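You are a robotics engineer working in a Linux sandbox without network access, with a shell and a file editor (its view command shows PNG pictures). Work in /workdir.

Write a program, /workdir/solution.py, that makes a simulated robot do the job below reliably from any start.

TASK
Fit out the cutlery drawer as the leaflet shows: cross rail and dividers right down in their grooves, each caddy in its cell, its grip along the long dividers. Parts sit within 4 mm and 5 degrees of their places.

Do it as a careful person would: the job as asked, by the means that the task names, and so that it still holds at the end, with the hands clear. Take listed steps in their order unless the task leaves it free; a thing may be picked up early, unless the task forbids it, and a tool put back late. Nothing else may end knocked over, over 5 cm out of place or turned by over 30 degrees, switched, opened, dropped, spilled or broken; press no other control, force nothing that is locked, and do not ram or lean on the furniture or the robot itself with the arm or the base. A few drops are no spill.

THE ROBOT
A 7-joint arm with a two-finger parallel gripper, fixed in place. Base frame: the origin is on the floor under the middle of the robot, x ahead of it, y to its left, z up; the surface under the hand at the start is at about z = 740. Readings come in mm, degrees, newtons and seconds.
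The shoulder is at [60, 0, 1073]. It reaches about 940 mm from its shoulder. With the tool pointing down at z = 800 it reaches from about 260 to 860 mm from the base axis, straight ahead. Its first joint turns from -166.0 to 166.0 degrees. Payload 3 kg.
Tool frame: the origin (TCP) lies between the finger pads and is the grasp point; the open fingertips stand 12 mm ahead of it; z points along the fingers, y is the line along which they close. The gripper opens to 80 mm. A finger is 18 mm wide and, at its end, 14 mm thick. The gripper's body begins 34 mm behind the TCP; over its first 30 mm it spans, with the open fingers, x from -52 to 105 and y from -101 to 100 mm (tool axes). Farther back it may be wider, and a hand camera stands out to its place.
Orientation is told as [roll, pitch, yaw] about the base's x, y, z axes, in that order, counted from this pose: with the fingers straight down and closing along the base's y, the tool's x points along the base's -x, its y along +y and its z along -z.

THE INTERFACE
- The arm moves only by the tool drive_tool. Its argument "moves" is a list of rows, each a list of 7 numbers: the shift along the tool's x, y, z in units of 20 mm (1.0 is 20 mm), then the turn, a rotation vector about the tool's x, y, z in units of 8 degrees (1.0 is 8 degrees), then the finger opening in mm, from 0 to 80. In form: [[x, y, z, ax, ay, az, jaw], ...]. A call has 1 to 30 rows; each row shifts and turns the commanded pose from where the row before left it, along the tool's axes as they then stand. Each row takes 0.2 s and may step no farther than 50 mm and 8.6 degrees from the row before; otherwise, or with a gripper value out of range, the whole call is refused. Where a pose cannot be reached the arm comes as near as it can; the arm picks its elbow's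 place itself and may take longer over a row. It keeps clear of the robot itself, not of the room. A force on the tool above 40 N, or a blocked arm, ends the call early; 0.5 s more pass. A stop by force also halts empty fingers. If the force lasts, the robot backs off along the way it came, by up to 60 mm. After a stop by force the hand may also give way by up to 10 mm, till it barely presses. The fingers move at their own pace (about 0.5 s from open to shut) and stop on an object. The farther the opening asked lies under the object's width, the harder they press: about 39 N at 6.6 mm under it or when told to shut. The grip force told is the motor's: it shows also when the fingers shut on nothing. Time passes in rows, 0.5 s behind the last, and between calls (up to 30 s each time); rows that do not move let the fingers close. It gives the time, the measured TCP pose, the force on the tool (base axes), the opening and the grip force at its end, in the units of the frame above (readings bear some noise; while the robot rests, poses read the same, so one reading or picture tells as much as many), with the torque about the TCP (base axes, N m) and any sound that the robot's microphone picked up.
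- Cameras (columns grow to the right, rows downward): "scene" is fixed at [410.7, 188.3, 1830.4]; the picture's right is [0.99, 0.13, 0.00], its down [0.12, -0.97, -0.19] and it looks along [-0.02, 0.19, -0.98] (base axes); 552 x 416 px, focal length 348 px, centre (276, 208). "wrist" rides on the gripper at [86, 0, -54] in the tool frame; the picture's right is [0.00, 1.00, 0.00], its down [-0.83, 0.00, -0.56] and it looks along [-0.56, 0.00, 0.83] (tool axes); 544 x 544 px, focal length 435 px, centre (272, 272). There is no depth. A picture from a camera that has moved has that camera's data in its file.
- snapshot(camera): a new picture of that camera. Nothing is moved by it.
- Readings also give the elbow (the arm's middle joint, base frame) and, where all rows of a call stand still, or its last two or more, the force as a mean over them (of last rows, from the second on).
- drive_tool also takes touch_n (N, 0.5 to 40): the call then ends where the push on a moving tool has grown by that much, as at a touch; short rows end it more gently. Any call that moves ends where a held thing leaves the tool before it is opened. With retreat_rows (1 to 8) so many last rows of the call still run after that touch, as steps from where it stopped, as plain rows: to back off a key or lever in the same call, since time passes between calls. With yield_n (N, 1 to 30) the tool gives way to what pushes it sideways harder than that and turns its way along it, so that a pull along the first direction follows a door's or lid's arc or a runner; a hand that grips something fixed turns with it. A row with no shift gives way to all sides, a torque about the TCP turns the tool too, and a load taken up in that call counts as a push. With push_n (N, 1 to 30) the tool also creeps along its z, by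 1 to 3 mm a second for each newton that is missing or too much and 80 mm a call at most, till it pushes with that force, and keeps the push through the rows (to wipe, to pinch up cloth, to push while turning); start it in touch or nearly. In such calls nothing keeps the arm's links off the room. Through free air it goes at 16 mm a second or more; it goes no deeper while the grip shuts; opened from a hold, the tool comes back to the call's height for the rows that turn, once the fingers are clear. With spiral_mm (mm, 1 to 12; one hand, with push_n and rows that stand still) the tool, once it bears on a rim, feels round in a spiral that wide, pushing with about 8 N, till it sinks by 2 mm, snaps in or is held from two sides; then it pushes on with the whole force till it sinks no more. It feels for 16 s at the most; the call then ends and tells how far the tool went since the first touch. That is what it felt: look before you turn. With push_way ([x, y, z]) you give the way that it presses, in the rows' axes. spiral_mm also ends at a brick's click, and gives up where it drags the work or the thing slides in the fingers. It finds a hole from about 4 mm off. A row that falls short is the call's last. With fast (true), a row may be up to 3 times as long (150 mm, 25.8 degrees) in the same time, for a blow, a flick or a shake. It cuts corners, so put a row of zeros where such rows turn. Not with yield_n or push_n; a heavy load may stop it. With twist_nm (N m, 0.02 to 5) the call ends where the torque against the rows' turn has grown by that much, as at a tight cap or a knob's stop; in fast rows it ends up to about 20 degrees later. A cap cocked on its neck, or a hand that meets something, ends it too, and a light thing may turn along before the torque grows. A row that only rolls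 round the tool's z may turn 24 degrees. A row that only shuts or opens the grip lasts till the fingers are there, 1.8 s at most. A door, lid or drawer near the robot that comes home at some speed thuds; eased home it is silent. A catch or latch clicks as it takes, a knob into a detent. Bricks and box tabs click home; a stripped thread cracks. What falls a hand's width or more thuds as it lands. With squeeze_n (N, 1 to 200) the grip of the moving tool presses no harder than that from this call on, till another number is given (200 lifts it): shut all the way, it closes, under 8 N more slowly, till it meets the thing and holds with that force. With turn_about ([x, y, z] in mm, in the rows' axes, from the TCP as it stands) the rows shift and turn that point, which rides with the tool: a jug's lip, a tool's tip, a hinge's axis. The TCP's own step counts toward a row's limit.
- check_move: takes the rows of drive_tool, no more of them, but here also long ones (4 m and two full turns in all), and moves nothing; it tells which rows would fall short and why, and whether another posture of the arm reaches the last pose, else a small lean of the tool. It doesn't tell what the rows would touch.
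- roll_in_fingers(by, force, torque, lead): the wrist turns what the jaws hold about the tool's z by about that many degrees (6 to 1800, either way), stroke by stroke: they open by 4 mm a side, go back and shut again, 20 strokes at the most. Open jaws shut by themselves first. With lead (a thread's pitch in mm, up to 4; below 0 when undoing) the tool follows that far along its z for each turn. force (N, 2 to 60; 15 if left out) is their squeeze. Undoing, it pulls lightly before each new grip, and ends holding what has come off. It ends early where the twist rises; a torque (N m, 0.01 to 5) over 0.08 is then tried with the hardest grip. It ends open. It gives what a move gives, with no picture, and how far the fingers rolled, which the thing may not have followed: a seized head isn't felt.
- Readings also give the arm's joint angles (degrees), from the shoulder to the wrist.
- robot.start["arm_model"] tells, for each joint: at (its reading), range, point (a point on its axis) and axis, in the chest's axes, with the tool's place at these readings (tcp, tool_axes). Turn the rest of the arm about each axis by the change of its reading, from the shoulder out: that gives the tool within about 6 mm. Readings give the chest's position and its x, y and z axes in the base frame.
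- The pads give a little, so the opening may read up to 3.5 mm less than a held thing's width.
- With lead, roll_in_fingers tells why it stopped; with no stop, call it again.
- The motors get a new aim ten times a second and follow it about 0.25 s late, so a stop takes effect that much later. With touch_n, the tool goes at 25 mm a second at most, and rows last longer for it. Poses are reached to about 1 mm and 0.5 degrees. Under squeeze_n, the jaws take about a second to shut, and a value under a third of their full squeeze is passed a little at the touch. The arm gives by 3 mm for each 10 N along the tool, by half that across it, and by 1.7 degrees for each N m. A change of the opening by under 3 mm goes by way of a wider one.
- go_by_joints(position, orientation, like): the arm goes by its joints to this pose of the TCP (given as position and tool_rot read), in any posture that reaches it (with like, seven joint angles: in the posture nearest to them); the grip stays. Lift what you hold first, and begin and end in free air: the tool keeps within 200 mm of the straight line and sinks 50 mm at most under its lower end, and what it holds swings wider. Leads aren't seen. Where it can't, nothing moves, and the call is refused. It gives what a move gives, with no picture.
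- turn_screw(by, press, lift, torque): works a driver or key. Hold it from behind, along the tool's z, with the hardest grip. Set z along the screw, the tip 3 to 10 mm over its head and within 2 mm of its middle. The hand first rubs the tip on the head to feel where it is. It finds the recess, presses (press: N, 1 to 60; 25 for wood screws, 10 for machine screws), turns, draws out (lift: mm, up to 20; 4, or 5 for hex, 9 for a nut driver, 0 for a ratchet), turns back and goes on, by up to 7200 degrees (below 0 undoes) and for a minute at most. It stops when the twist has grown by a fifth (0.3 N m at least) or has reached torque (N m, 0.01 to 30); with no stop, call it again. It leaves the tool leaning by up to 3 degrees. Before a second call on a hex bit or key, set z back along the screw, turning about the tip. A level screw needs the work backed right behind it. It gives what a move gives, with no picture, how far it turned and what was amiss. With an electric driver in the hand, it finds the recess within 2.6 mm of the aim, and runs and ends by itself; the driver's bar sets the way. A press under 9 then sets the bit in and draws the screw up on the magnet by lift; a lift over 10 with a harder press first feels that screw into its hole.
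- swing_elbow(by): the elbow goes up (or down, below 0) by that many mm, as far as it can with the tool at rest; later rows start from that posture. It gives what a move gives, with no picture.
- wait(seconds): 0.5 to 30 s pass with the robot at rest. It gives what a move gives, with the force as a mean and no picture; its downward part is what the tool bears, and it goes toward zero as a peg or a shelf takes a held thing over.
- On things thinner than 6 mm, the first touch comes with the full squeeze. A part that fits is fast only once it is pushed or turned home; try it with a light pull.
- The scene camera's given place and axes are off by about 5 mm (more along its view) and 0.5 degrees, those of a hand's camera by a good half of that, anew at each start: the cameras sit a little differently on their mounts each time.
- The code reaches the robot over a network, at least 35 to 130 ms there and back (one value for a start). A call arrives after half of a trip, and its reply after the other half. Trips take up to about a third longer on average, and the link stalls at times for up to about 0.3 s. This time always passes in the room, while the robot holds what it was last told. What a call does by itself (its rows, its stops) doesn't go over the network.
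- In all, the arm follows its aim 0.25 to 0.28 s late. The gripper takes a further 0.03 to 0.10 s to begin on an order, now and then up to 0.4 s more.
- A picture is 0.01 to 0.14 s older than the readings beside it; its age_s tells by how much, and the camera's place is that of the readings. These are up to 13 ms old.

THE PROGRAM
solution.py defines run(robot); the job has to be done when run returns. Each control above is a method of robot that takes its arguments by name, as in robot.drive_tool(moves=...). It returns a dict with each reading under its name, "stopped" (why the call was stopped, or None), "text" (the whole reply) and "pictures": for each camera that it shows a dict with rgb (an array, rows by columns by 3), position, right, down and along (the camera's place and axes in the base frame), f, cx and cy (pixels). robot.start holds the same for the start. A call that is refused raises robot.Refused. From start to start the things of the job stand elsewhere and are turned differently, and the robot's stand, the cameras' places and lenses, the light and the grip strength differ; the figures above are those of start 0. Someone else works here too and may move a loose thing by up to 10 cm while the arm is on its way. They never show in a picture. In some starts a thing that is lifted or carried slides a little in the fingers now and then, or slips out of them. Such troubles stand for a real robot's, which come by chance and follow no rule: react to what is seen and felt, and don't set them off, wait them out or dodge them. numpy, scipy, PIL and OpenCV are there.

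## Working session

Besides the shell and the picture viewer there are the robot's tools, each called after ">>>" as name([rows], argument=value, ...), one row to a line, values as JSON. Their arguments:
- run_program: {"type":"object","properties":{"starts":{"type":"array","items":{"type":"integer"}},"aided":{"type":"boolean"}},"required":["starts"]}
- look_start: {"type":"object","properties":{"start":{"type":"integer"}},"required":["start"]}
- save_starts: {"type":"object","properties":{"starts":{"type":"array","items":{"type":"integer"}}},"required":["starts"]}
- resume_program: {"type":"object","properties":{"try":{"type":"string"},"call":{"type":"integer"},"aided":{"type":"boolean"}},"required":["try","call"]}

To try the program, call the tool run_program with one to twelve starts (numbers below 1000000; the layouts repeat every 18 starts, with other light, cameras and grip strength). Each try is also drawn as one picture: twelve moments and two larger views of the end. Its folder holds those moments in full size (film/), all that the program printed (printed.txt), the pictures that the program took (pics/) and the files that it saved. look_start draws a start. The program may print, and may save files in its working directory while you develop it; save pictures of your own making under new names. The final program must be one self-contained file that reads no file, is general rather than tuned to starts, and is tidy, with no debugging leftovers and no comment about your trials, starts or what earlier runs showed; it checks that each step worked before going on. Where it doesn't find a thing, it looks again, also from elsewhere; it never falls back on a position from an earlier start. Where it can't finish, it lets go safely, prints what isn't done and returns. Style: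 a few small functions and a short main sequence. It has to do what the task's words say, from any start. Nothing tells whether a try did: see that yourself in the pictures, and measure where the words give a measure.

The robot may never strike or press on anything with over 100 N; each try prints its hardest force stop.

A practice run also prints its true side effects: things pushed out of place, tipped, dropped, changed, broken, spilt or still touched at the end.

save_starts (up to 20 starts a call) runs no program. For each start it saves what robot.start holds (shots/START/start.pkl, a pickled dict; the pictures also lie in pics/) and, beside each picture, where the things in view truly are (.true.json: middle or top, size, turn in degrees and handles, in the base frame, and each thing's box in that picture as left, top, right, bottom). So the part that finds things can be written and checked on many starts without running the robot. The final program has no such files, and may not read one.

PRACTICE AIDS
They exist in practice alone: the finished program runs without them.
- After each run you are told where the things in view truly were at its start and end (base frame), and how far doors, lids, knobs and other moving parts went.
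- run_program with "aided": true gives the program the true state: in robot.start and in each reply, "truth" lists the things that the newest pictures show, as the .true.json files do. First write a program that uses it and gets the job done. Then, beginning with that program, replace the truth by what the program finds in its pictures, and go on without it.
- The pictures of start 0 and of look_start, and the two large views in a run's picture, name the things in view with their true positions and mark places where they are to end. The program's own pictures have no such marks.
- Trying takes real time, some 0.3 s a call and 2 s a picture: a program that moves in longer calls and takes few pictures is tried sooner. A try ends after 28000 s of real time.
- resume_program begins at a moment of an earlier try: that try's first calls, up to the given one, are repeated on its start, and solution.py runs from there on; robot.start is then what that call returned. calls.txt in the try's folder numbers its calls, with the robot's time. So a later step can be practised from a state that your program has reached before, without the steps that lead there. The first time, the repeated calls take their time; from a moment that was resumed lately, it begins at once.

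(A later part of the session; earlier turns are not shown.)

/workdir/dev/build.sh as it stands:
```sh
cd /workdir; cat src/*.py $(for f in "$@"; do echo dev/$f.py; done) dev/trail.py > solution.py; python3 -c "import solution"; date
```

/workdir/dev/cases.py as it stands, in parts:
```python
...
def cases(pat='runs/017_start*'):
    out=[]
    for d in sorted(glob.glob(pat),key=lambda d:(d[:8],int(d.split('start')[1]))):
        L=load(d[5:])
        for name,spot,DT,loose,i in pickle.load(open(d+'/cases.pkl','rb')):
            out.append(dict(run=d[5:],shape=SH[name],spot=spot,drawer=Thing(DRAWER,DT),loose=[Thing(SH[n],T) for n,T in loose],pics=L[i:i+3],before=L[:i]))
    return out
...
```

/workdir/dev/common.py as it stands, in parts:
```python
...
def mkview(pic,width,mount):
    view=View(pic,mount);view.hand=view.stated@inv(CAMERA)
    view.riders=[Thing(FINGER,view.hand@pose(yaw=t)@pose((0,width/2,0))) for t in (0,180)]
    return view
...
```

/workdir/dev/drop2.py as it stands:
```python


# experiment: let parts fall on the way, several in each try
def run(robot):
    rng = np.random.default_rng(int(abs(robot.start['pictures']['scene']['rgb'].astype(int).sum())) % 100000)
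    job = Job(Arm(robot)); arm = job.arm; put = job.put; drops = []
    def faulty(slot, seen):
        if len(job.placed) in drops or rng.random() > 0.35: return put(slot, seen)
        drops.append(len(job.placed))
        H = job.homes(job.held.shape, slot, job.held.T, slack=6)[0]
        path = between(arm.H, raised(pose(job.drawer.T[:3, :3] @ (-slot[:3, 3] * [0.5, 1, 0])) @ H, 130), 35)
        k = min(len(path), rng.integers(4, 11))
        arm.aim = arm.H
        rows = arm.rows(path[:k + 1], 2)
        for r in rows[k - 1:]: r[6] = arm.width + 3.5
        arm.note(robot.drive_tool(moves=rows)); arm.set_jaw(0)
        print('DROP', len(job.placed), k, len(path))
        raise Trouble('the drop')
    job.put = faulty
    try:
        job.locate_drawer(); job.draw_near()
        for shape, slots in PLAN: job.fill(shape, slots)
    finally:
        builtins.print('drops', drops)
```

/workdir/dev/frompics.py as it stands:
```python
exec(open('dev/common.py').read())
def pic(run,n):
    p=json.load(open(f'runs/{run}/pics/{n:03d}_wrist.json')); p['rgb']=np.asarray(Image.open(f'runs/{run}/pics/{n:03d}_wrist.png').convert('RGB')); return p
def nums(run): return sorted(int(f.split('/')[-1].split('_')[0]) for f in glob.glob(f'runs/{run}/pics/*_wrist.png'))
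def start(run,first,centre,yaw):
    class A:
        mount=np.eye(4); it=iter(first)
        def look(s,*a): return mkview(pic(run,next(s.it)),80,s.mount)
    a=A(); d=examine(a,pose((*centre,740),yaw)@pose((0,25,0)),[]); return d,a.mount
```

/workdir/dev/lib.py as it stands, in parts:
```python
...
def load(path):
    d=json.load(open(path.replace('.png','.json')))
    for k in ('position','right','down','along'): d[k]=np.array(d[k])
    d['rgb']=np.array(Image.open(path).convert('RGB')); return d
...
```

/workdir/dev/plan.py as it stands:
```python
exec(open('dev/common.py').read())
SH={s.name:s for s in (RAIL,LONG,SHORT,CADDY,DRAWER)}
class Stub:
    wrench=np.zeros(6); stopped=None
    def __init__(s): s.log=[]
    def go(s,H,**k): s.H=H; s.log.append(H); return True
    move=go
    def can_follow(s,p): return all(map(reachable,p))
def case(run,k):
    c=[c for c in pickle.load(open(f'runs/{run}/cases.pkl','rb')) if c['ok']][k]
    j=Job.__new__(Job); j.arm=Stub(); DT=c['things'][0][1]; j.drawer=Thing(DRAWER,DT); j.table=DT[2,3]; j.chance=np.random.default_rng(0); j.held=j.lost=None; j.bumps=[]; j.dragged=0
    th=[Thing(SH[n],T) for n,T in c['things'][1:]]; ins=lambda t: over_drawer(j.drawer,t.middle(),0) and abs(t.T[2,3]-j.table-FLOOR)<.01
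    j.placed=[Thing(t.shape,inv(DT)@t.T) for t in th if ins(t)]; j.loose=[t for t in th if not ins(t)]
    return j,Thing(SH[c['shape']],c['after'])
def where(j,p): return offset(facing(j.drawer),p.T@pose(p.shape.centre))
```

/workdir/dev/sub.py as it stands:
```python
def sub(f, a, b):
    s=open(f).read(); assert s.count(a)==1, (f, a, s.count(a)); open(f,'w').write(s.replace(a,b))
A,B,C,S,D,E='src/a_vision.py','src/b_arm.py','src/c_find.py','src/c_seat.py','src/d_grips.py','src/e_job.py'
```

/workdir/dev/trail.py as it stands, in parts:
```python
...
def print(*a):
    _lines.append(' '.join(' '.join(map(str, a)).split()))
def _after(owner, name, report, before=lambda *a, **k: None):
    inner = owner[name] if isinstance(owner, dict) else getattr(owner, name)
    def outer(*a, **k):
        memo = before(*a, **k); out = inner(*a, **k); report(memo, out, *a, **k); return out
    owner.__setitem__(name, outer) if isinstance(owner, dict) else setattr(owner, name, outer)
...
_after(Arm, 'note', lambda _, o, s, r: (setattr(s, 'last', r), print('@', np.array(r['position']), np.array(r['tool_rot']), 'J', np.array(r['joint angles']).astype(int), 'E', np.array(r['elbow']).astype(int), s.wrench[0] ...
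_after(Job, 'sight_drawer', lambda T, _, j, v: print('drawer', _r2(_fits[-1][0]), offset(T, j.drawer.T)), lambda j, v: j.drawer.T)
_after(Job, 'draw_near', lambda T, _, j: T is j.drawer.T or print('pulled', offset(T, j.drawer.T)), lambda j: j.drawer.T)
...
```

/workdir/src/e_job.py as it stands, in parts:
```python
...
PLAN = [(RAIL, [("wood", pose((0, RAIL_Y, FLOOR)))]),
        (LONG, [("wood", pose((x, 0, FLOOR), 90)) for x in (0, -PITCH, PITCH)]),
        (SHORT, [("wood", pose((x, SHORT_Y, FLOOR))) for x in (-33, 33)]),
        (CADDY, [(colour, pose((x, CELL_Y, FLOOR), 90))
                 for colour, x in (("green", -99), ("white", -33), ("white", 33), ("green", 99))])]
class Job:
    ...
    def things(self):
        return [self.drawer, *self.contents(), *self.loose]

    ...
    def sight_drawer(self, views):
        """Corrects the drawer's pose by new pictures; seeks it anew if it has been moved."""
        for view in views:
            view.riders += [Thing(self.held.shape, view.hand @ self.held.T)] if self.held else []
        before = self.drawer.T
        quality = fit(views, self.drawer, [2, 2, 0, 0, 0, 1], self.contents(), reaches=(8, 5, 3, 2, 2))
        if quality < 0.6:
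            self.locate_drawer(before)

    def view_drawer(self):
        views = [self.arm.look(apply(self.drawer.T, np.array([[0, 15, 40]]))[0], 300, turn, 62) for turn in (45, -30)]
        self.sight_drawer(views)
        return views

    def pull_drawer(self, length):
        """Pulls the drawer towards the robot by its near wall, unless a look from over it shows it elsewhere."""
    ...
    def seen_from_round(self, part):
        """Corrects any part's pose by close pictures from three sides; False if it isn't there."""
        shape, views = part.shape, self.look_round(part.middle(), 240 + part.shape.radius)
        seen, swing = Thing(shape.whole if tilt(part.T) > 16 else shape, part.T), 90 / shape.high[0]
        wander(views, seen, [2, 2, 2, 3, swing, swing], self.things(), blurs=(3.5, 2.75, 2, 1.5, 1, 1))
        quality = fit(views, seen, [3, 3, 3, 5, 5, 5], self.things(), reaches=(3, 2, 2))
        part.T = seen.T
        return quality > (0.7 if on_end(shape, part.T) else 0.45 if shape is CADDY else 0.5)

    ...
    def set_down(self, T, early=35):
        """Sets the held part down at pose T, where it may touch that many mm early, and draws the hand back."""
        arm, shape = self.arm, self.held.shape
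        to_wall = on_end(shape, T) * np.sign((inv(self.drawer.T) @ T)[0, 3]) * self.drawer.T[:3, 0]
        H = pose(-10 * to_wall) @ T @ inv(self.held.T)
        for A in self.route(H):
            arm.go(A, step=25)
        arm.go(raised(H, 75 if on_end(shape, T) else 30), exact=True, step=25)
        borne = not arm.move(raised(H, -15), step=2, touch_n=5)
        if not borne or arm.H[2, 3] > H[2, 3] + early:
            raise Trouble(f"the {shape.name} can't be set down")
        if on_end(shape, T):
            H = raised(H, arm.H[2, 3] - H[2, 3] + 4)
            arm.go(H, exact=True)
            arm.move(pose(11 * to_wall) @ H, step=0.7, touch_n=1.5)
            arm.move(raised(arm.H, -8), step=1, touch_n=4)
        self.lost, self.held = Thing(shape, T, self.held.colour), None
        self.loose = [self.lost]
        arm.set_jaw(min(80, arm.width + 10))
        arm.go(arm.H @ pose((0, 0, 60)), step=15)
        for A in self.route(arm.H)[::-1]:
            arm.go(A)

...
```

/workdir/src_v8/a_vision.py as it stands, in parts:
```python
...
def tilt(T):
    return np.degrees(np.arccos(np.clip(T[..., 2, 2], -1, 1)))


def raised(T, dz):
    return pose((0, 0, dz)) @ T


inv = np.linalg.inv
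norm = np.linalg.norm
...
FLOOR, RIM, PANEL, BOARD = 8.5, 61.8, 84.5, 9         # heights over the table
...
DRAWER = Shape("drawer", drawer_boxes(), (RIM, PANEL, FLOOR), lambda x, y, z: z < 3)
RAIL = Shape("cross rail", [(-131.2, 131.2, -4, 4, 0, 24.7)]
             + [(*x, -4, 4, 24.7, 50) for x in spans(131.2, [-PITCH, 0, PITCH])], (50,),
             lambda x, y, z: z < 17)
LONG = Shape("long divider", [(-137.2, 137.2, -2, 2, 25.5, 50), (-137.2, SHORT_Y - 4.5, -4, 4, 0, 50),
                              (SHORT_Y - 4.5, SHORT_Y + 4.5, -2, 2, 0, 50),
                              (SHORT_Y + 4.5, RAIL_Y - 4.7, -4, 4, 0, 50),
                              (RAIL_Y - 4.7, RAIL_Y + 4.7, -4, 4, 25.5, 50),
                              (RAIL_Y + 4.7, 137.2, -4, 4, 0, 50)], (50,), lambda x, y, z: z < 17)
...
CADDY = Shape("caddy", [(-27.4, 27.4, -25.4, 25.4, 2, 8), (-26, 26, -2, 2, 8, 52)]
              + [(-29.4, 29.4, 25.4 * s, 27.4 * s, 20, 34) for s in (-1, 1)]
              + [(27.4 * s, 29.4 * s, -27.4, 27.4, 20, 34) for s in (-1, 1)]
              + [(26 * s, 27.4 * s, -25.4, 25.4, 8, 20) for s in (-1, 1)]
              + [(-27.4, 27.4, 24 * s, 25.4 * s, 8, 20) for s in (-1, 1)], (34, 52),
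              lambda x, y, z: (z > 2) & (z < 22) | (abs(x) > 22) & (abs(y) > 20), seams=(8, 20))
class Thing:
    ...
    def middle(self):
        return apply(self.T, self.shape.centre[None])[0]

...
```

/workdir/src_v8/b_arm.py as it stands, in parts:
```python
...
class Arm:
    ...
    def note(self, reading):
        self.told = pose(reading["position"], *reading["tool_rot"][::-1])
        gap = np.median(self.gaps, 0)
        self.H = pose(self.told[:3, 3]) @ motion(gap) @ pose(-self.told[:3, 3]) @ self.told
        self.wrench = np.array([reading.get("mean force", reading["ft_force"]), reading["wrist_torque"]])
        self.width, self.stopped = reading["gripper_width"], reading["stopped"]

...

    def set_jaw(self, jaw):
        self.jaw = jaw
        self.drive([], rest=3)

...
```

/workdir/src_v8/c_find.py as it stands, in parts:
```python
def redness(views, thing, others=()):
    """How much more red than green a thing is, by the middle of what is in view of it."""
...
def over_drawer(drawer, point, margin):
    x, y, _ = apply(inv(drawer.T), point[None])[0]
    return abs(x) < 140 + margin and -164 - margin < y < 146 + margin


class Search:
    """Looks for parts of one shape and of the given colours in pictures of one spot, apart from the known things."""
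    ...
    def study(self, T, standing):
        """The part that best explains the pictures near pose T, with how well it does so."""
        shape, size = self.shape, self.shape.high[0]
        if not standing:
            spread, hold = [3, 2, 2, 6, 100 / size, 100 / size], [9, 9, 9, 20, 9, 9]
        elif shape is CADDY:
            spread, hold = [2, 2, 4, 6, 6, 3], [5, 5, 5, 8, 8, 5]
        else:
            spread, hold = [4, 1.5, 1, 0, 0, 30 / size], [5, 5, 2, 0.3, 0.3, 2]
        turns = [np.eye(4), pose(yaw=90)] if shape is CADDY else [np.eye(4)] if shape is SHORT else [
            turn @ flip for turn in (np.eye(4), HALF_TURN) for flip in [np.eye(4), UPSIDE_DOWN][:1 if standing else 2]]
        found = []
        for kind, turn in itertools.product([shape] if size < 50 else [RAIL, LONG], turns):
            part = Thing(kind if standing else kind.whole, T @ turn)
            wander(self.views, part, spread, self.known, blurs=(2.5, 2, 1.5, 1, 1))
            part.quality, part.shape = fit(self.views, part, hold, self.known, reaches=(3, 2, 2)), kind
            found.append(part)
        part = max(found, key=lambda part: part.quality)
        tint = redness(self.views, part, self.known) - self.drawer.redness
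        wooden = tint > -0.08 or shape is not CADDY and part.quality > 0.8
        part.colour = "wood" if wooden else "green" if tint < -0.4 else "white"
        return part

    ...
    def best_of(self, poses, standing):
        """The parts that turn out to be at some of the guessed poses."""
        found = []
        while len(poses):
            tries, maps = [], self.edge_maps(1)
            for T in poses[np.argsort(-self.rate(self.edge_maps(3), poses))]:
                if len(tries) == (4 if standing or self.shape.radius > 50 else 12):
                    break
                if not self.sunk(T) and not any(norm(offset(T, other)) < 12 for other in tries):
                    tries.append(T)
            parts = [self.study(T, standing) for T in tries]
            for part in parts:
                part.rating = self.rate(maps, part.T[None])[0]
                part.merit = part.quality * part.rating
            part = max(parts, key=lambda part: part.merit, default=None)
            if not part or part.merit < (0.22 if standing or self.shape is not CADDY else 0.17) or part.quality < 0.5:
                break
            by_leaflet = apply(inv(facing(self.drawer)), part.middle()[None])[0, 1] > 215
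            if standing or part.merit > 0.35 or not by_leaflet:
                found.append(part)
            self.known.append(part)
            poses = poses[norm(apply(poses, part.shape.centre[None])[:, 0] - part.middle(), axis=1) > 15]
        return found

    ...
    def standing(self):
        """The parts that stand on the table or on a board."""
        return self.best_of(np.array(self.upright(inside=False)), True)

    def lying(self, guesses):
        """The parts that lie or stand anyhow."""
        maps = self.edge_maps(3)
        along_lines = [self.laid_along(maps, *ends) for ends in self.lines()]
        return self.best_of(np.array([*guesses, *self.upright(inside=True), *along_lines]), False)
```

View /tmp/m.png

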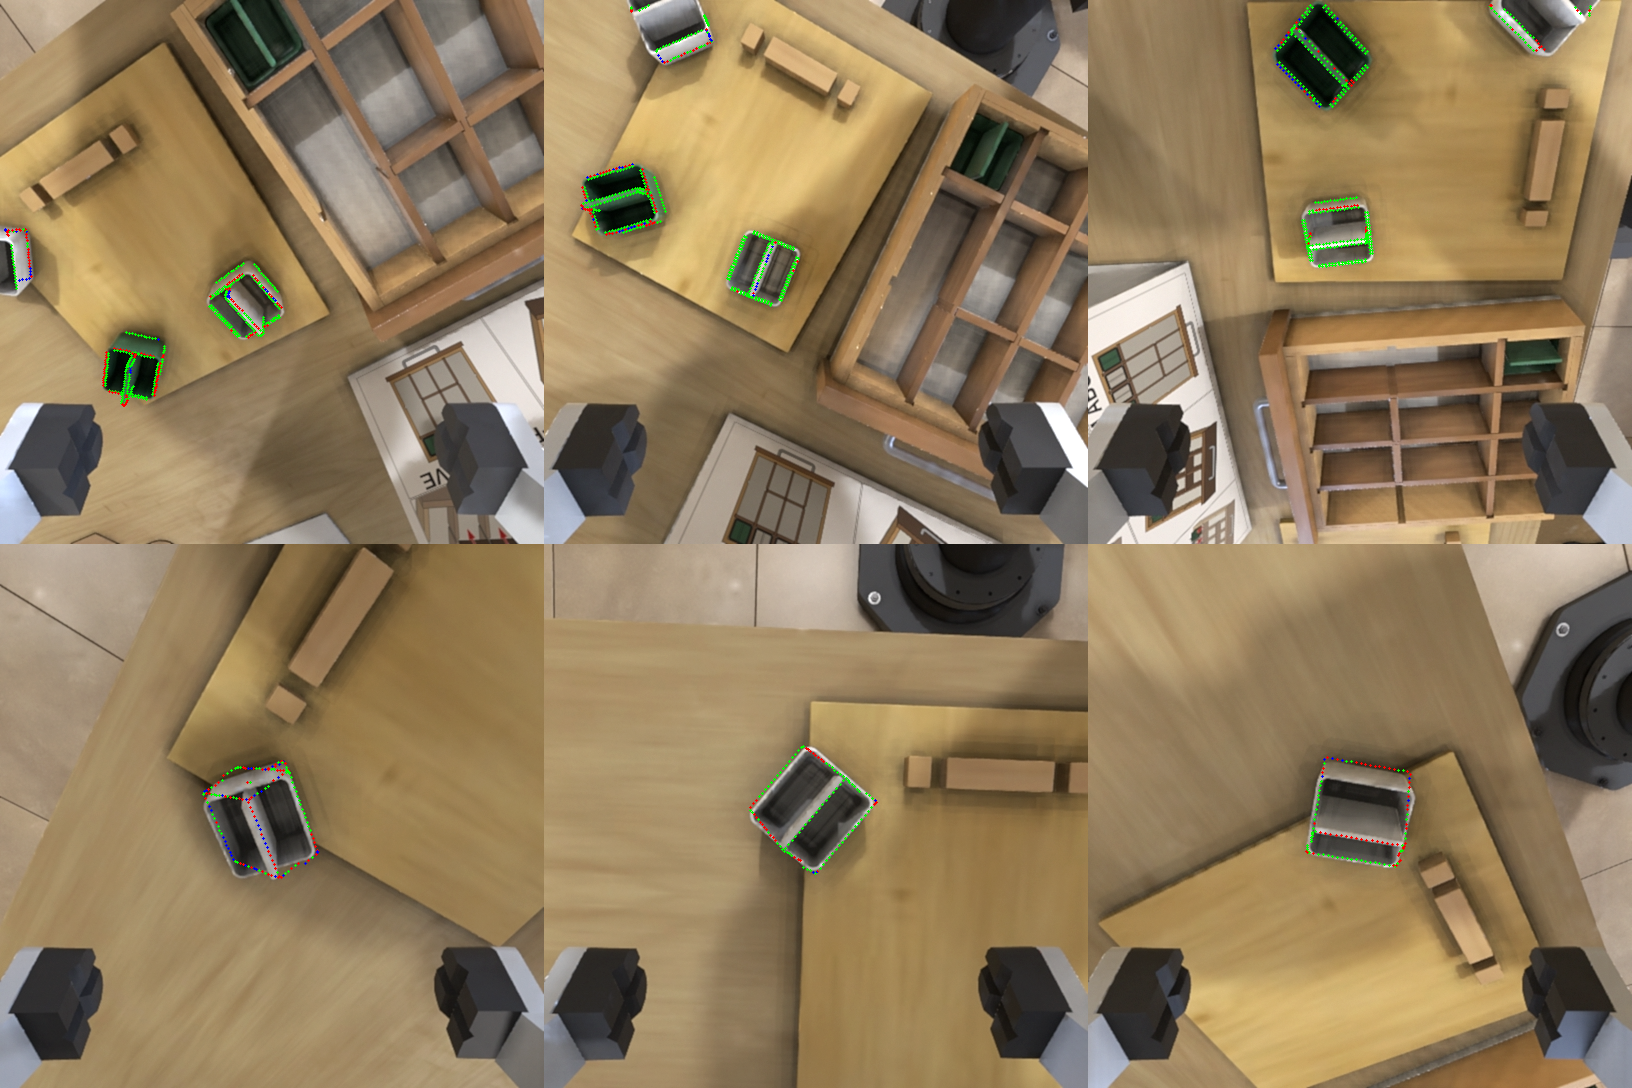

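View /workdir/runs/045_start82/film.png

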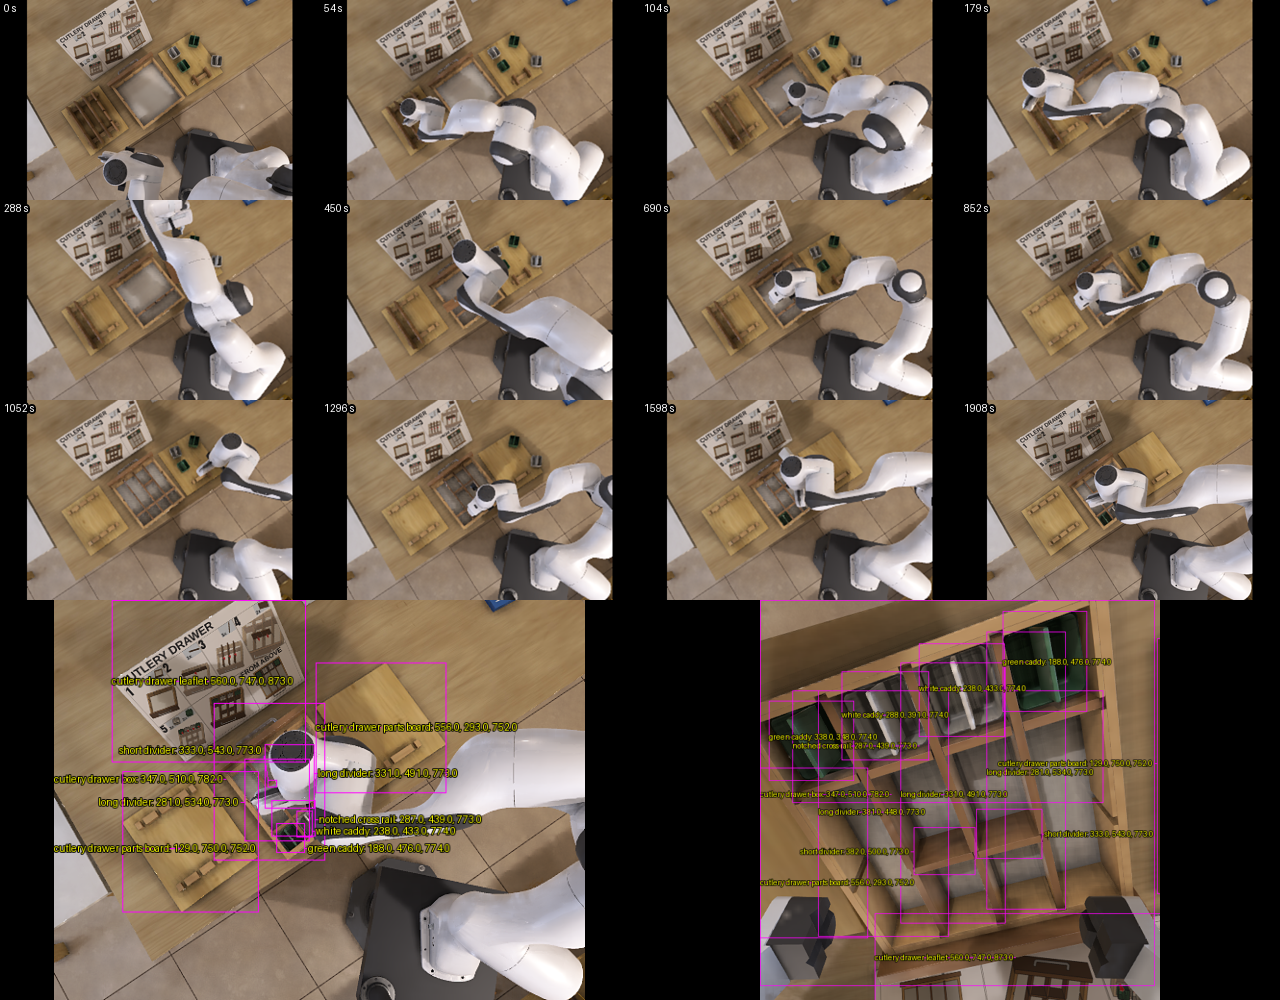

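```bash
cd /workdir; python3 - <<'EOF'
exec(open('dev/sub.py').read())
sub(C,'''            parts = [self.study(T, standing) for T in tries]
''','''            parts = [self.study(T, standing) for T in tries]
            best = max(parts, key=lambda part: part.quality, default=None)
            if best and standing and self.shape is not CADDY and 0.45 < best.quality < 0.75:
                parts += [self.study(raised(best.T, dz), False) for dz in (0, 10)]
''')
sub(E,'''        part.T = seen.T
        return quality > (0.7''','''        if quality < 0.6:
            search = Search(views, shape, [part.colour], part.middle(), self.things())
            for rival in search.standing() + search.lying([]):
                if rival.shape is shape and norm(rival.middle() - part.middle()) < 40 and rival.quality > quality + 0.1:
                    seen, quality = rival, rival.quality
        part.T = seen.T
        return quality > (0.7''')
sub(E,'raised(H, -15), step=2','raised(H, -35), step=2')
sub(B,'''    def set_jaw(self, jaw):''','''    def lift_elbow(self):
        with contextlib.suppress(self.robot.Refused):
            self.note(self.robot.swing_elbow(by=300))

    def set_jaw(self, jaw):''')
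sub(E,'''        self.sight_drawer(views)
        return views
''','''        self.sight_drawer(views)
        self.arm.lift_elbow()
        return views
''')
EOF
cat > /tmp/c.py <<'EOF'
exec(open('dev/frompics.py').read())
show=lambda F: [print('  ',p.shape.name,p.colour,round(float(p.quality),2),round(float(p.rating),2),p.middle(),round(float(tilt(p.T)))) for p in F]
def job(d,placed,views):
    j=Job(None); j.drawer=d; j.table=d.T[2,3]; j.placed=[Thing(t.shape,inv(d.T)@t.T) for t in placed]; j.look_round=lambda *a: views; return j
run='045_start82'
d,M=start(run,[3,6,8,11,13],(347,510),139)
V=lambda n,w=80: mkview(pic(run,n),w,M)
placed=[Thing(s,d.T@T) for s,sl in PLAN[:3] for _,T in sl]
views=[V(n) for n in (834,837,839)]
spot=np.array([520,329,775.])
F=Search(views,CADDY,['green','white'],spot,[d]+placed).standing()
p=Search(views,CADDY,['white'],spot,[d]+placed+F).lying([])[0]; show([p]); t=time.time()
print(job(d,placed,[V(n) for n in (932,934,936)]).seen_from_round(p),time.time()-t); show([p])
run='045_start76'
d,M=start(run,[3,6,8,11,13],(299,410),-44)
placed=[Thing(RAIL,d.T@PLAN[0][1][0][1])]+[Thing(LONG,d.T@T) for _,T in PLAN[1][1][:2]]
for ns in ((16,18,21),(195,197,199),(352,354,357)):
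    t=time.time(); show(Search([V(n) for n in ns],LONG,['wood'],np.array([4,658,775.]),[d]+placed).standing()); print(time.time()-t)
EOF
OMP_NUM_THREADS=1 python3 /tmp/c.py; cat dev/t_survey.py | head -40
```

```text
   caddy white 0.64 0.34 [587.7 153.3 765. ] 129
True 7.232748508453369
   caddy white 0.64 0.34 [586.2 151.  777. ] 1
   long divider wood 0.83 0.61 [ 74.4 587.1 774.8] 0
   long divider wood 0.89 0.55 [ 39.2 622.9 774.1] 0
   long divider wood 0.84 0.55 [  4.3 658.5 773.5] 0
   cross rail wood 0.83 0.44 [109.4 551.5 774.8] 0
7.703555583953857
   long divider wood 0.88 0.53 [ 38.9 622.9 773.2] 0
   long divider wood 0.8 0.53 [ 74.1 587.1 773.8] 0
   long divider wood 0.83 0.51 [  3.9 658.5 773. ] 0
7.253451108932495
   long divider wood 0.82 0.53 [ 58.5 623.3 790.5] 0
4.077671766281128
exec(open('dev/surveys.py').read())
import multiprocessing as mp
S=[c for c in surveys() if c['shape'].name[0:2] in sys.argv[1].split(',')]
def one(k):
    c=S[k]; t0=time.time(); views=views_of(c); drawer=c['drawer']; DEBUG.clear()
    L=load(c['run']); drawer.redness=redness([mkview(p[1],p[2],L[6][3]) for p in L[1:6]],drawer)
    F=Search(views,c['shape'],spot_of(c),[drawer]).standing(False)
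    n=sum(c['shape'].name in t['name'] and not over_drawer(drawer,np.array(t['centre']),0) for t in c['truth'])
    f=lambda p:'%s%d/%d%s'%('T' if label(c,p) and (p.colour=='wood' or p.colour in label(c,p)['name']) else 'F',100*p.quality,100*p.rating,'(%d)'%(100*p.tint) if p.shape is CADDY else '')
    return '%s %d n=%d %s | %s %.0fs'%(c['run'][1:].replace('start',''),c['i'],n,' '.join(map(f,F)),f(max(DEBUG[-1],key=lambda p:p.quality*p.rating)),time.time()-t0)
with mp.Pool(2) as P:
    for r in P.imap(one,range(len(S))): print(r)
```

```bash
cd /workdir; cat > dev/t_stand.py <<'EOF'
exec(open('dev/plan.py').read())
import re
def one(f):
    run=f.split('/')[1]; L=load(run); T=[l for l in open(f'runs/{run}/log.txt').read().split('\n') if not l.startswith('@')]
    CS=pickle.load(open(f'runs/{run}/cases.pkl','rb')); out=[]; red=None
    for i,l in enumerate(T):
        m=re.match(r'seek (cross rail|long divider|short divider) \[(.*?)\] (.*)',l)
        if not m: continue
        shape=SH[m[1]]; n=int(T[i-1][1:]); c=[c for c in CS if c['end']>n][0]; d=Thing(DRAWER,c['things'][0][1])
        if red is None: red=redness([mkview(e[1],e[2],L[n][3]) for e in L[n-7:n-2]],d)
        d.redness=red
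        th=[t for t in (Thing(SH[a],b) for a,b in c['things'][1:]) if over_drawer(d,t.middle(),0) and abs(t.T[2,3]-d.T[2,3]-FLOOR)<.01]
        views=[mkview(*e[1:4]) for e in L[n-2:n+1]]; spot=views[1].stated[:3,3]+420*views[1].stated[:3,2]
        F=Search(views,shape,['wood'],spot,[d]+th).standing(); tr=[t for e in L[n-2:n+1] for t in e[4]]
        ok=lambda p: any(p.shape.name in t['name'] and norm(p.middle()-t['centre'])<4 for t in tr)
        out.append('%s%s %d/%d%s'%(shape.name[0],'*'*bool(m[2]),sum(map(ok,F)),m[3].count('array'),''.join(' F(%s %d %d %s %d)'%(p.colour,100*p.quality,100*p.rating,p.middle(),tilt(p.T)) for p in F if not ok(p))))
    print(run[-2:],' | '.join(out),flush=True)
import multiprocessing as mp
with mp.Pool(2) as P: P.map(one,sorted(glob.glob('runs/039*/log.pkl')+glob.glob('runs/04[06]*/log.pkl')),1)
EOF
time OMP_NUM_THREADS=1 python3 dev/t_stand.py
```

```text
40 c 4/4 | s 2/2
39 c 4/4 | c* 4/5 | s 2/2
41 c 4/4 | s 2/2
42 c 4/4 | s 2/2
43 c 4/4 | s 2/2
44 c 4/4 | l* 1/1 | s 2/2
45 c 4/4 | s 2/2
47 c 4/4 | l 3/3 | s 2/2
48 c 4/4 | s 2/2
46 c 4/4 | c* 1/2 | c* 3/4 F(wood 67 38 [196.  592.7 772.7] 5) | l 3/3 | s 2/2
49 c 4/4 | s 2/2
50 c 4/4 | s 2/2
51 c 4/4 | s 2/2
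53 c 4/4 | s 2/2
52 c 4/4 | c* 4/5 | s 2/2
55 c 4/4 | s 2/2
56 c 4/4 | s 2/2
58 c 4/4 | s 2/2
57 c 4/4 | s 2/2
60 c 4/4 | s 2/2
59 c 4/4 | c* 4/4 | s 2/2
61 c 4/4 | s 2/2
62 c 4/4 | s 2/2
76 c 4/4 | s 2/2
82 c 4/4 | s 2/2
real	2m9.296s
user	4m7.483s
sys	0m2.279s
```

```bash
cd /workdir; grep -E '^(seek|close|PART|turn|TROUBLE)' runs/039_start46/log.txt | head -14 | cut -c1-330; python3 - <<'EOF'
import pickle
L=pickle.load(open('runs/039_start46/log.pkl','rb')); last=None
for i,e in enumerate(L[:40]):
    t=[(x['name'][:5],x['centre']) for x in e[4] or [] if 'rail' in x['name'] or 'long' in x['name']]
    if t!=last: print(i,t)
    last=t
EOF
```

```text
seek cross rail [] [('cr', 'wo', 80, 57, array([185., 700., 776.]), 0), ('lo', 'wo', 86, 50, array([148.2, 733.7, 775.8]), 0), ('lo', 'wo', 84, 52, array([111.1, 767.2, 775.8]), 0), ('lo', 'wo', 86, 48, array([ 74.4, 801.1, 774.9]), 0)]
close 1 True 0.85 [185. 700.1 774.8] 0 moved [ 0.1 0. -1.2 -0.1 0. -0. ]
PART cross rail wood
TROUBLE the arm was stopped: stopped in row 8: the held thing left the tool; the commanded pose is now the measured one ; width 0.2 fit 0.54
seek cross rail ['wood'] [('cr', 'wo', 76, 51, array([218.6, 656.3, 780.1]), 6), ('lo', 'wo', 88, 43, array([148.6, 733.8, 775.8]), 0)]
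close 3 True 0.88 [218.4 656.4 779.4] 6 moved [-0.1 -0.1 -0.7 -0.6 0.2 0.1]
PART cross rail wood
turn 8 6 0 [ 0. 0. 38. 0. 0. 180.] [ -0. -154. 84.5 0. 0. 0. ]
TROUBLE the arm was stopped: stopped in row 7: the held thing left the tool; the commanded pose is now the measured one ; width 0.0 fit 0.88
seek cross rail ['wood'] [('cr', 'wo', 76, 52, array([219.6, 654.1, 779.4]), 6), ('lo', 'wo', 87, 43, array([148.2, 734.1, 775.1]), 0), ('lo', 'wo', 91, 46, array([111.2, 767.5, 775.6]), 0), ('lo', 'wo', 87, 40, array([ 74.5, 801.4, 774.9]), 0)]
close 3 True 0.81 [219.8 654. 779.2] 6 moved [-0. -0.4 -0.2 -0.4 0. 0. ]
PART cross rail wood
turn 8 6 0 [ 0. 0. 38. 0. 0. 180.] [ -0. -154. 84.5 0. 0. 0. ]
close 1 True 0.8 [431.9 606.5 850.3] 0 moved [-0.4 1. 0. 0. 0. -0. ]
0 [('notch', [185.0, 700.0, 774.0]), ('long ', [73.0, 800.0, 774.0]), ('long ', [110.0, 767.0, 774.0]), ('long ', [147.0, 733.0, 774.0])]
10 [('notch', [184.0, 700.0, 774.0]), ('long ', [73.0, 800.0, 774.0]), ('long ', [110.0, 767.0, 774.0]), ('long ', [147.0, 733.0, 774.0])]
11 [('notch', [218.0, 656.0, 778.0]), ('long ', [73.0, 800.0, 774.0]), ('long ', [110.0, 767.0, 774.0]), ('long ', [147.0, 733.0, 774.0])]
19 [('notch', [219.0, 654.0, 778.0]), ('long ', [73.0, 800.0, 774.0]), ('long ', [110.0, 767.0, 774.0]), ('long ', [147.0, 733.0, 774.0])]
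27 [('notch', [432.0, 606.0, 850.0]), ('long ', [73.0, 800.0, 774.0]), ('long ', [110.0, 767.0, 774.0]), ('long ', [147.0, 733.0, 774.0])]
28 [('notch', [430.0, 605.0, 850.0]), ('long ', [73.0, 800.0, 774.0]), ('long ', [110.0, 767.0, 774.0]), ('long ', [147.0, 733.0, 774.0])]
29 [('notch', [335.0, 492.0, 903.0]), ('long ', [73.0, 800.0, 774.0]), ('long ', [110.0, 767.0, 774.0]), ('long ', [147.0, 733.0, 774.0])]
30 [('notch', [283.0, 441.0, 860.0]), ('long ', [73.0, 800.0, 774.0]), ('long ', [110.0, 767.0, 774.0]), ('long ', [147.0, 733.0, 774.0])]
31 [('notch', [287.0, 439.0, 773.0]), ('long ', [73.0, 800.0, 774.0]), ('long ', [110.0, 767.0, 774.0]), ('long ', [147.0, 733.0, 774.0])]
37 [('notch', [287.0, 439.0, 773.0]), ('long ', [73.0, 800.0, 774.0]), ('long ', [110.0, 767.0, 774.0]), ('long ', [148.0, 733.0, 774.0])]
38 [('notch', [287.0, 439.0, 773.0]), ('long ', [73.0, 800.0, 774.0]), ('long ', [110.0, 767.0, 774.0]), ('long ', [330.0, 492.0, 906.0])]
39 [('notch', [287.0, 439.0, 773.0]), ('long ', [73.0, 800.0, 774.0]), ('long ', [110.0, 767.0, 774.0]), ('long ', [329.0, 491.0, 860.0])]
```

```bash
cd /workdir; python3 - <<'EOF'
exec(open('dev/sub.py').read())
sub(C,'''            best = max(parts, key=lambda part: part.quality, default=None)
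            if best and standing and self.shape is not CADDY and 0.45 < best.quality < 0.75:
                parts += [self.study(raised(best.T, dz), False) for dz in (0, 10)]
''','')
sub(C,'''        found = []
        while len(poses):''','''        least_merit = 0.17 if self.shape is CADDY and not standing else 0.22
        least_quality = 0.66 if self.shape is not CADDY and standing else 0.5
        found = []
        while len(poses):''')
sub(C,'''part.merit < (0.22 if standing or self.shape is not CADDY else 0.17) or part.quality < 0.5:''','''part.merit < least_merit or part.quality < least_quality:''')
EOF
cat >> /tmp/c.py <<'EOF'
show(Search([V(n) for n in ns],LONG,['wood'],np.array([4,658,775.]),[d]+placed).lying([]))
EOF
OMP_NUM_THREADS=1 python3 /tmp/c.py | tail -4; OMP_NUM_THREADS=1 python3 dev/t_stand.py | grep -v '^.. c 4/4 | s 2/2$'
```

```text
   long divider wood 0.83 0.51 [  3.9 658.5 773. ] 0
4.994813442230225
2.0444369316101074
   long divider wood 0.82 0.53 [ 58.5 623.3 790.5] 0
39 c 4/4 | c* 4/5 | s 2/2
43 c 4/4 | s 1/2
44 c 4/4 | l* 1/1 | s 2/2
47 c 4/4 | l 3/3 | s 2/2
46 c 4/4 | c* 1/2 | c* 3/4 | l 3/3 | s 2/2
52 c 4/4 | c* 4/5 | s 2/2
59 c 4/4 | c* 4/4 | s 2/2
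```

```bash
cd /workdir; python3 - <<'EOF'
import glob,re
for f in sorted(glob.glob('runs/0*/log.txt')):
    L=open(f).read().split('\n')
    if any(l.startswith('DROP') for l in L) and int(f[5:8])<43: continue
    for i,l in enumerate(L):
        if l.startswith('PART'): part=l; turn=False; n=0
        if l.startswith('turn'): turn=True
        if l.startswith('#'): n=globals().get('n',0)+1
        if l.startswith('TROUBLE') and ('left the tool' in l or 'slid' in l or 'slipped' in l): print(f[5:16],part[5:10],'turn'*turn,n,re.findall(r'row \d+|slid|slipped',l),end=' | ')
EOF
for s in 77 78 79 80 83 84 86; do awk '{printf "%s", ($4=="snapshot"? "S" : $4=="drive_tool" ? "." : $4=="check_move" ? "c" : "[" $4 "]")}' runs/045_start$s/calls.txt | sed -E 's/\.{20,}/_/g'; echo; done
```

```text
015_start15 caddy  2 ['row 7'] | 018_start7/ long   3 ['slid'] | 018_start7/ short  3 ['slid'] | 019_start1/ short  3 ['slid'] | 019_start1/ caddy  1 ['row 9'] | 019_start15 short  3 ['slid'] | 019_start17 short  3 ['slid'] | 019_start2/ cross  1 ['row 1'] | 022_start19 short  3 ['slid'] | 022_start2/ short  3 ['slid'] | 022_start23 caddy  1 ['row 9'] | 022_start24 caddy  1 ['row 7'] | 023_start11 cross  1 ['row 7'] | 028_start1/ long   1 ['row 7'] | 028_start1/ long   1 ['row 7'] | 029_start11 cross turn 5 ['row 12'] | 029_start15 cross  1 ['row 1'] | 029_start2/ cross turn 0 ['row 8'] | 029_start5/ cross  1 ['row 7'] | 029_start5/ cross  1 ['row 14'] | 030_start2/ cross  1 ['row 7'] | 030_start2/ cross  4 ['row 10'] | 030_start7/ long   3 ['slid'] | 030_start7/ long   1 ['row 8'] | 031_start1/ long   1 ['row 1'] | 031_start1/ long  turn 0 ['row 7'] | 031_start1/ long  turn 0 ['row 10'] | 033_start8/ cross  1 ['row 14'] | 034_start28 long   1 ['row 8'] | 034_start28 long  turn 0 ['row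 8'] | 034_start30 caddy  1 ['row 1'] | 034_start34 long   1 ['row 7'] | 034_start34 long   1 ['row 7'] | 034_start34 caddy  1 ['row 8'] | 034_start35 long   1 ['row 7'] | 034_start35 short  3 ['slid'] | 034_start36 long   1 ['row 13'] | 034_start37 long   1 ['row 7'] | 034_start37 short  3 ['slid'] | 034_start37 caddy  1 ['row 7'] | 034_start38 short  3 ['slid'] | 037_start36 long  turn 18 ['row 7'] | 037_start36 long  turn 52 ['row 8'] | 039_start39 cross  1 ['row 7'] | 039_start44 long   1 ['row 7'] | 039_start44 caddy  1 ['row 7'] | 039_start46 cross  1 ['row 8'] | 039_start46 cross turn 0 ['row 7'] | 039_start47 caddy  1 ['row 10'] | 039_start50 caddy  1 ['row 10'] | 040_start52 cross  1 ['row 7'] | 040_start53 caddy  1 ['row 7'] | 040_start54 short  1 ['row 10'] | 040_start54 short  3 ['slid'] | 040_start59 cross  1 ['row 7'] | 040_start59 caddy  1 ['row 7'] | 040_start60 short  3 ['slid'] | 040_start60 caddy  1 ['row 11'] | 043_start64 caddy  1 ['row 16'] | 043_start64 caddy turn 0 ['row 11'] | 043_start69 short  1 ['row 12'] | 043_start70 long  turn 1 ['row 12'] | 043_start70 long  turn 3 ['row 6'] | 043_start74 cross  1 ['row 7'] | 043_start74 long  turn 0 ['row 2'] | S.S.S.S.S.S.S.S.S.S.S.S..S.....S..S.S_S.S..S.....S....S.S.S.S.S..S....S..S.S_S.S..S.....S..S.S_S.S..S.....S..S.S_S.S.S.S.S..S.......S..S.S_S.S..S.....S..S.S_S.S.S.S.S..S.....S....S.S.S.S.S..S.....S..S.S_S.S..S....S..S.S_S.S..S....S..S.S_S.S..S......S..S.S_S.S
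S.S.S.S.S.S.S.S.S..S......S..S.S_S.S..S.....S..S.S_S.S..S.......S..S.S_S.S..S......S..S.S_S.S.S.S.S..S.....S..S.S_S.S..S.......S..S.S_S.S.S.S.S..S......S..S.S_S.S..S.......S..S.S_S.S..S......S..S.S_S.S..S......S..S.S_S.S
S.S.S.S.S.S.S......S.S.S.S.S.S.S.S..S.......S..S.S_S.S..S.......S..S.S_S.S..S.....S..S.S_S.S..S.......S..S.S_S.S.S.S.S..S.....S..S.S_S.S..S.......S..S.S_S.S.S.S.S..S......S..S.S_S.S..S.......S...S.S_S.S..S.......S..S.S_S.S..S.....S...S.S_S.S
S.S.S.S.S.S.S.S.S.S..S.......S..S.S_S.S..S......S..S.S_S.S..S......S....S.S.S.S.S..S......S..S.S_S.S..S......S..S.S_S.S.S.S.S..S.....S..S.S_S.S..S......S..S.S_S.S.S.S.S..S..S.....S..S.S_S.S..S.....S..S.S_S.S..S......S..S.S_S.S.S.S.S..S....S..S.S_S.S
S.S.S.S.S.S.S.S.S..S.....S..S.S_S.S..S......S..S.S_S.S..S.....S..S.S_S.S..S.....S..S.S_S.S.S.S.S..S.....S..S.S_S.S..S......S..S.S_S.S.S.S.S..S.......S..S.S_S.S..S.....S..S.S_S.S..S......S..S.S_S.S..S......S..S.S_S.S
S.S.S.S.S.S.S.S.S..S.......S..S.S_S.S..S.....S..S.S_S.S..S......S....S.S.S.S.S..S....S..S.S_S.S..S.......S..S.S_S.S.S.S.S..S.....S..S.S_S.S..S.....S..S.S_S.S.S.S.S..S.....S..S.S_S.S..S.....S..S.S_S.S..S......S..S.S_S.S..S.....S..S.S_S.S
S.S.S.S.S.S.S.S.S..S.....S..S.S_S.S..S.....S..S.S_S.S..S.....S..S.S_S.S..S......S..S.S_S.S.S.S.S..S.......S..S.S_S.S..S.......S..S.S_S.S.S.S.S..S....S..S.S_S.S..S.....S..S.S_S.S.S.S.Scc.............S.S.S.S.S.S.S.Scc..........S.S.S.S.S..S.....S..S.S_S.S.S.S.S..S.....S....S.S.S.S.S..S.S.S.S..S....S..S.S_S.S
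```

```bash
cd /workdir; sed -e 's/k = min(len(path), rng.integers(4, 11))/k = min(len(path), rng.integers(1, 4) if rng.random() < 0.55 else rng.integers(4, 10))/' -e 's/job.homes(job.held.shape, slot, job.held.T, slack=6)\[0\]/job.home(slot)/' dev/drop2.py > dev/drop3.py; python3 - <<'EOF'
exec(open('dev/sub.py').read())
sub('dev/trail.py',"""_after(Job, 'sight_drawer'""","""_after(Arm, 'unwind', lambda _, o, s: print('unwound', s.last['text'][:0], s.H[:3, 3], s.width))
_after(Arm, 'lift_elbow', lambda e, o, s: print('elbow', e, s.last['elbow'], s.stopped), lambda s: s.last['elbow'])
_after(Job, 'sight_drawer'""")
EOF
rm -rf src_v9; cp -r src src_v9; sh dev/build.sh drop3
```

```text
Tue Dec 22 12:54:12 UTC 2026
```

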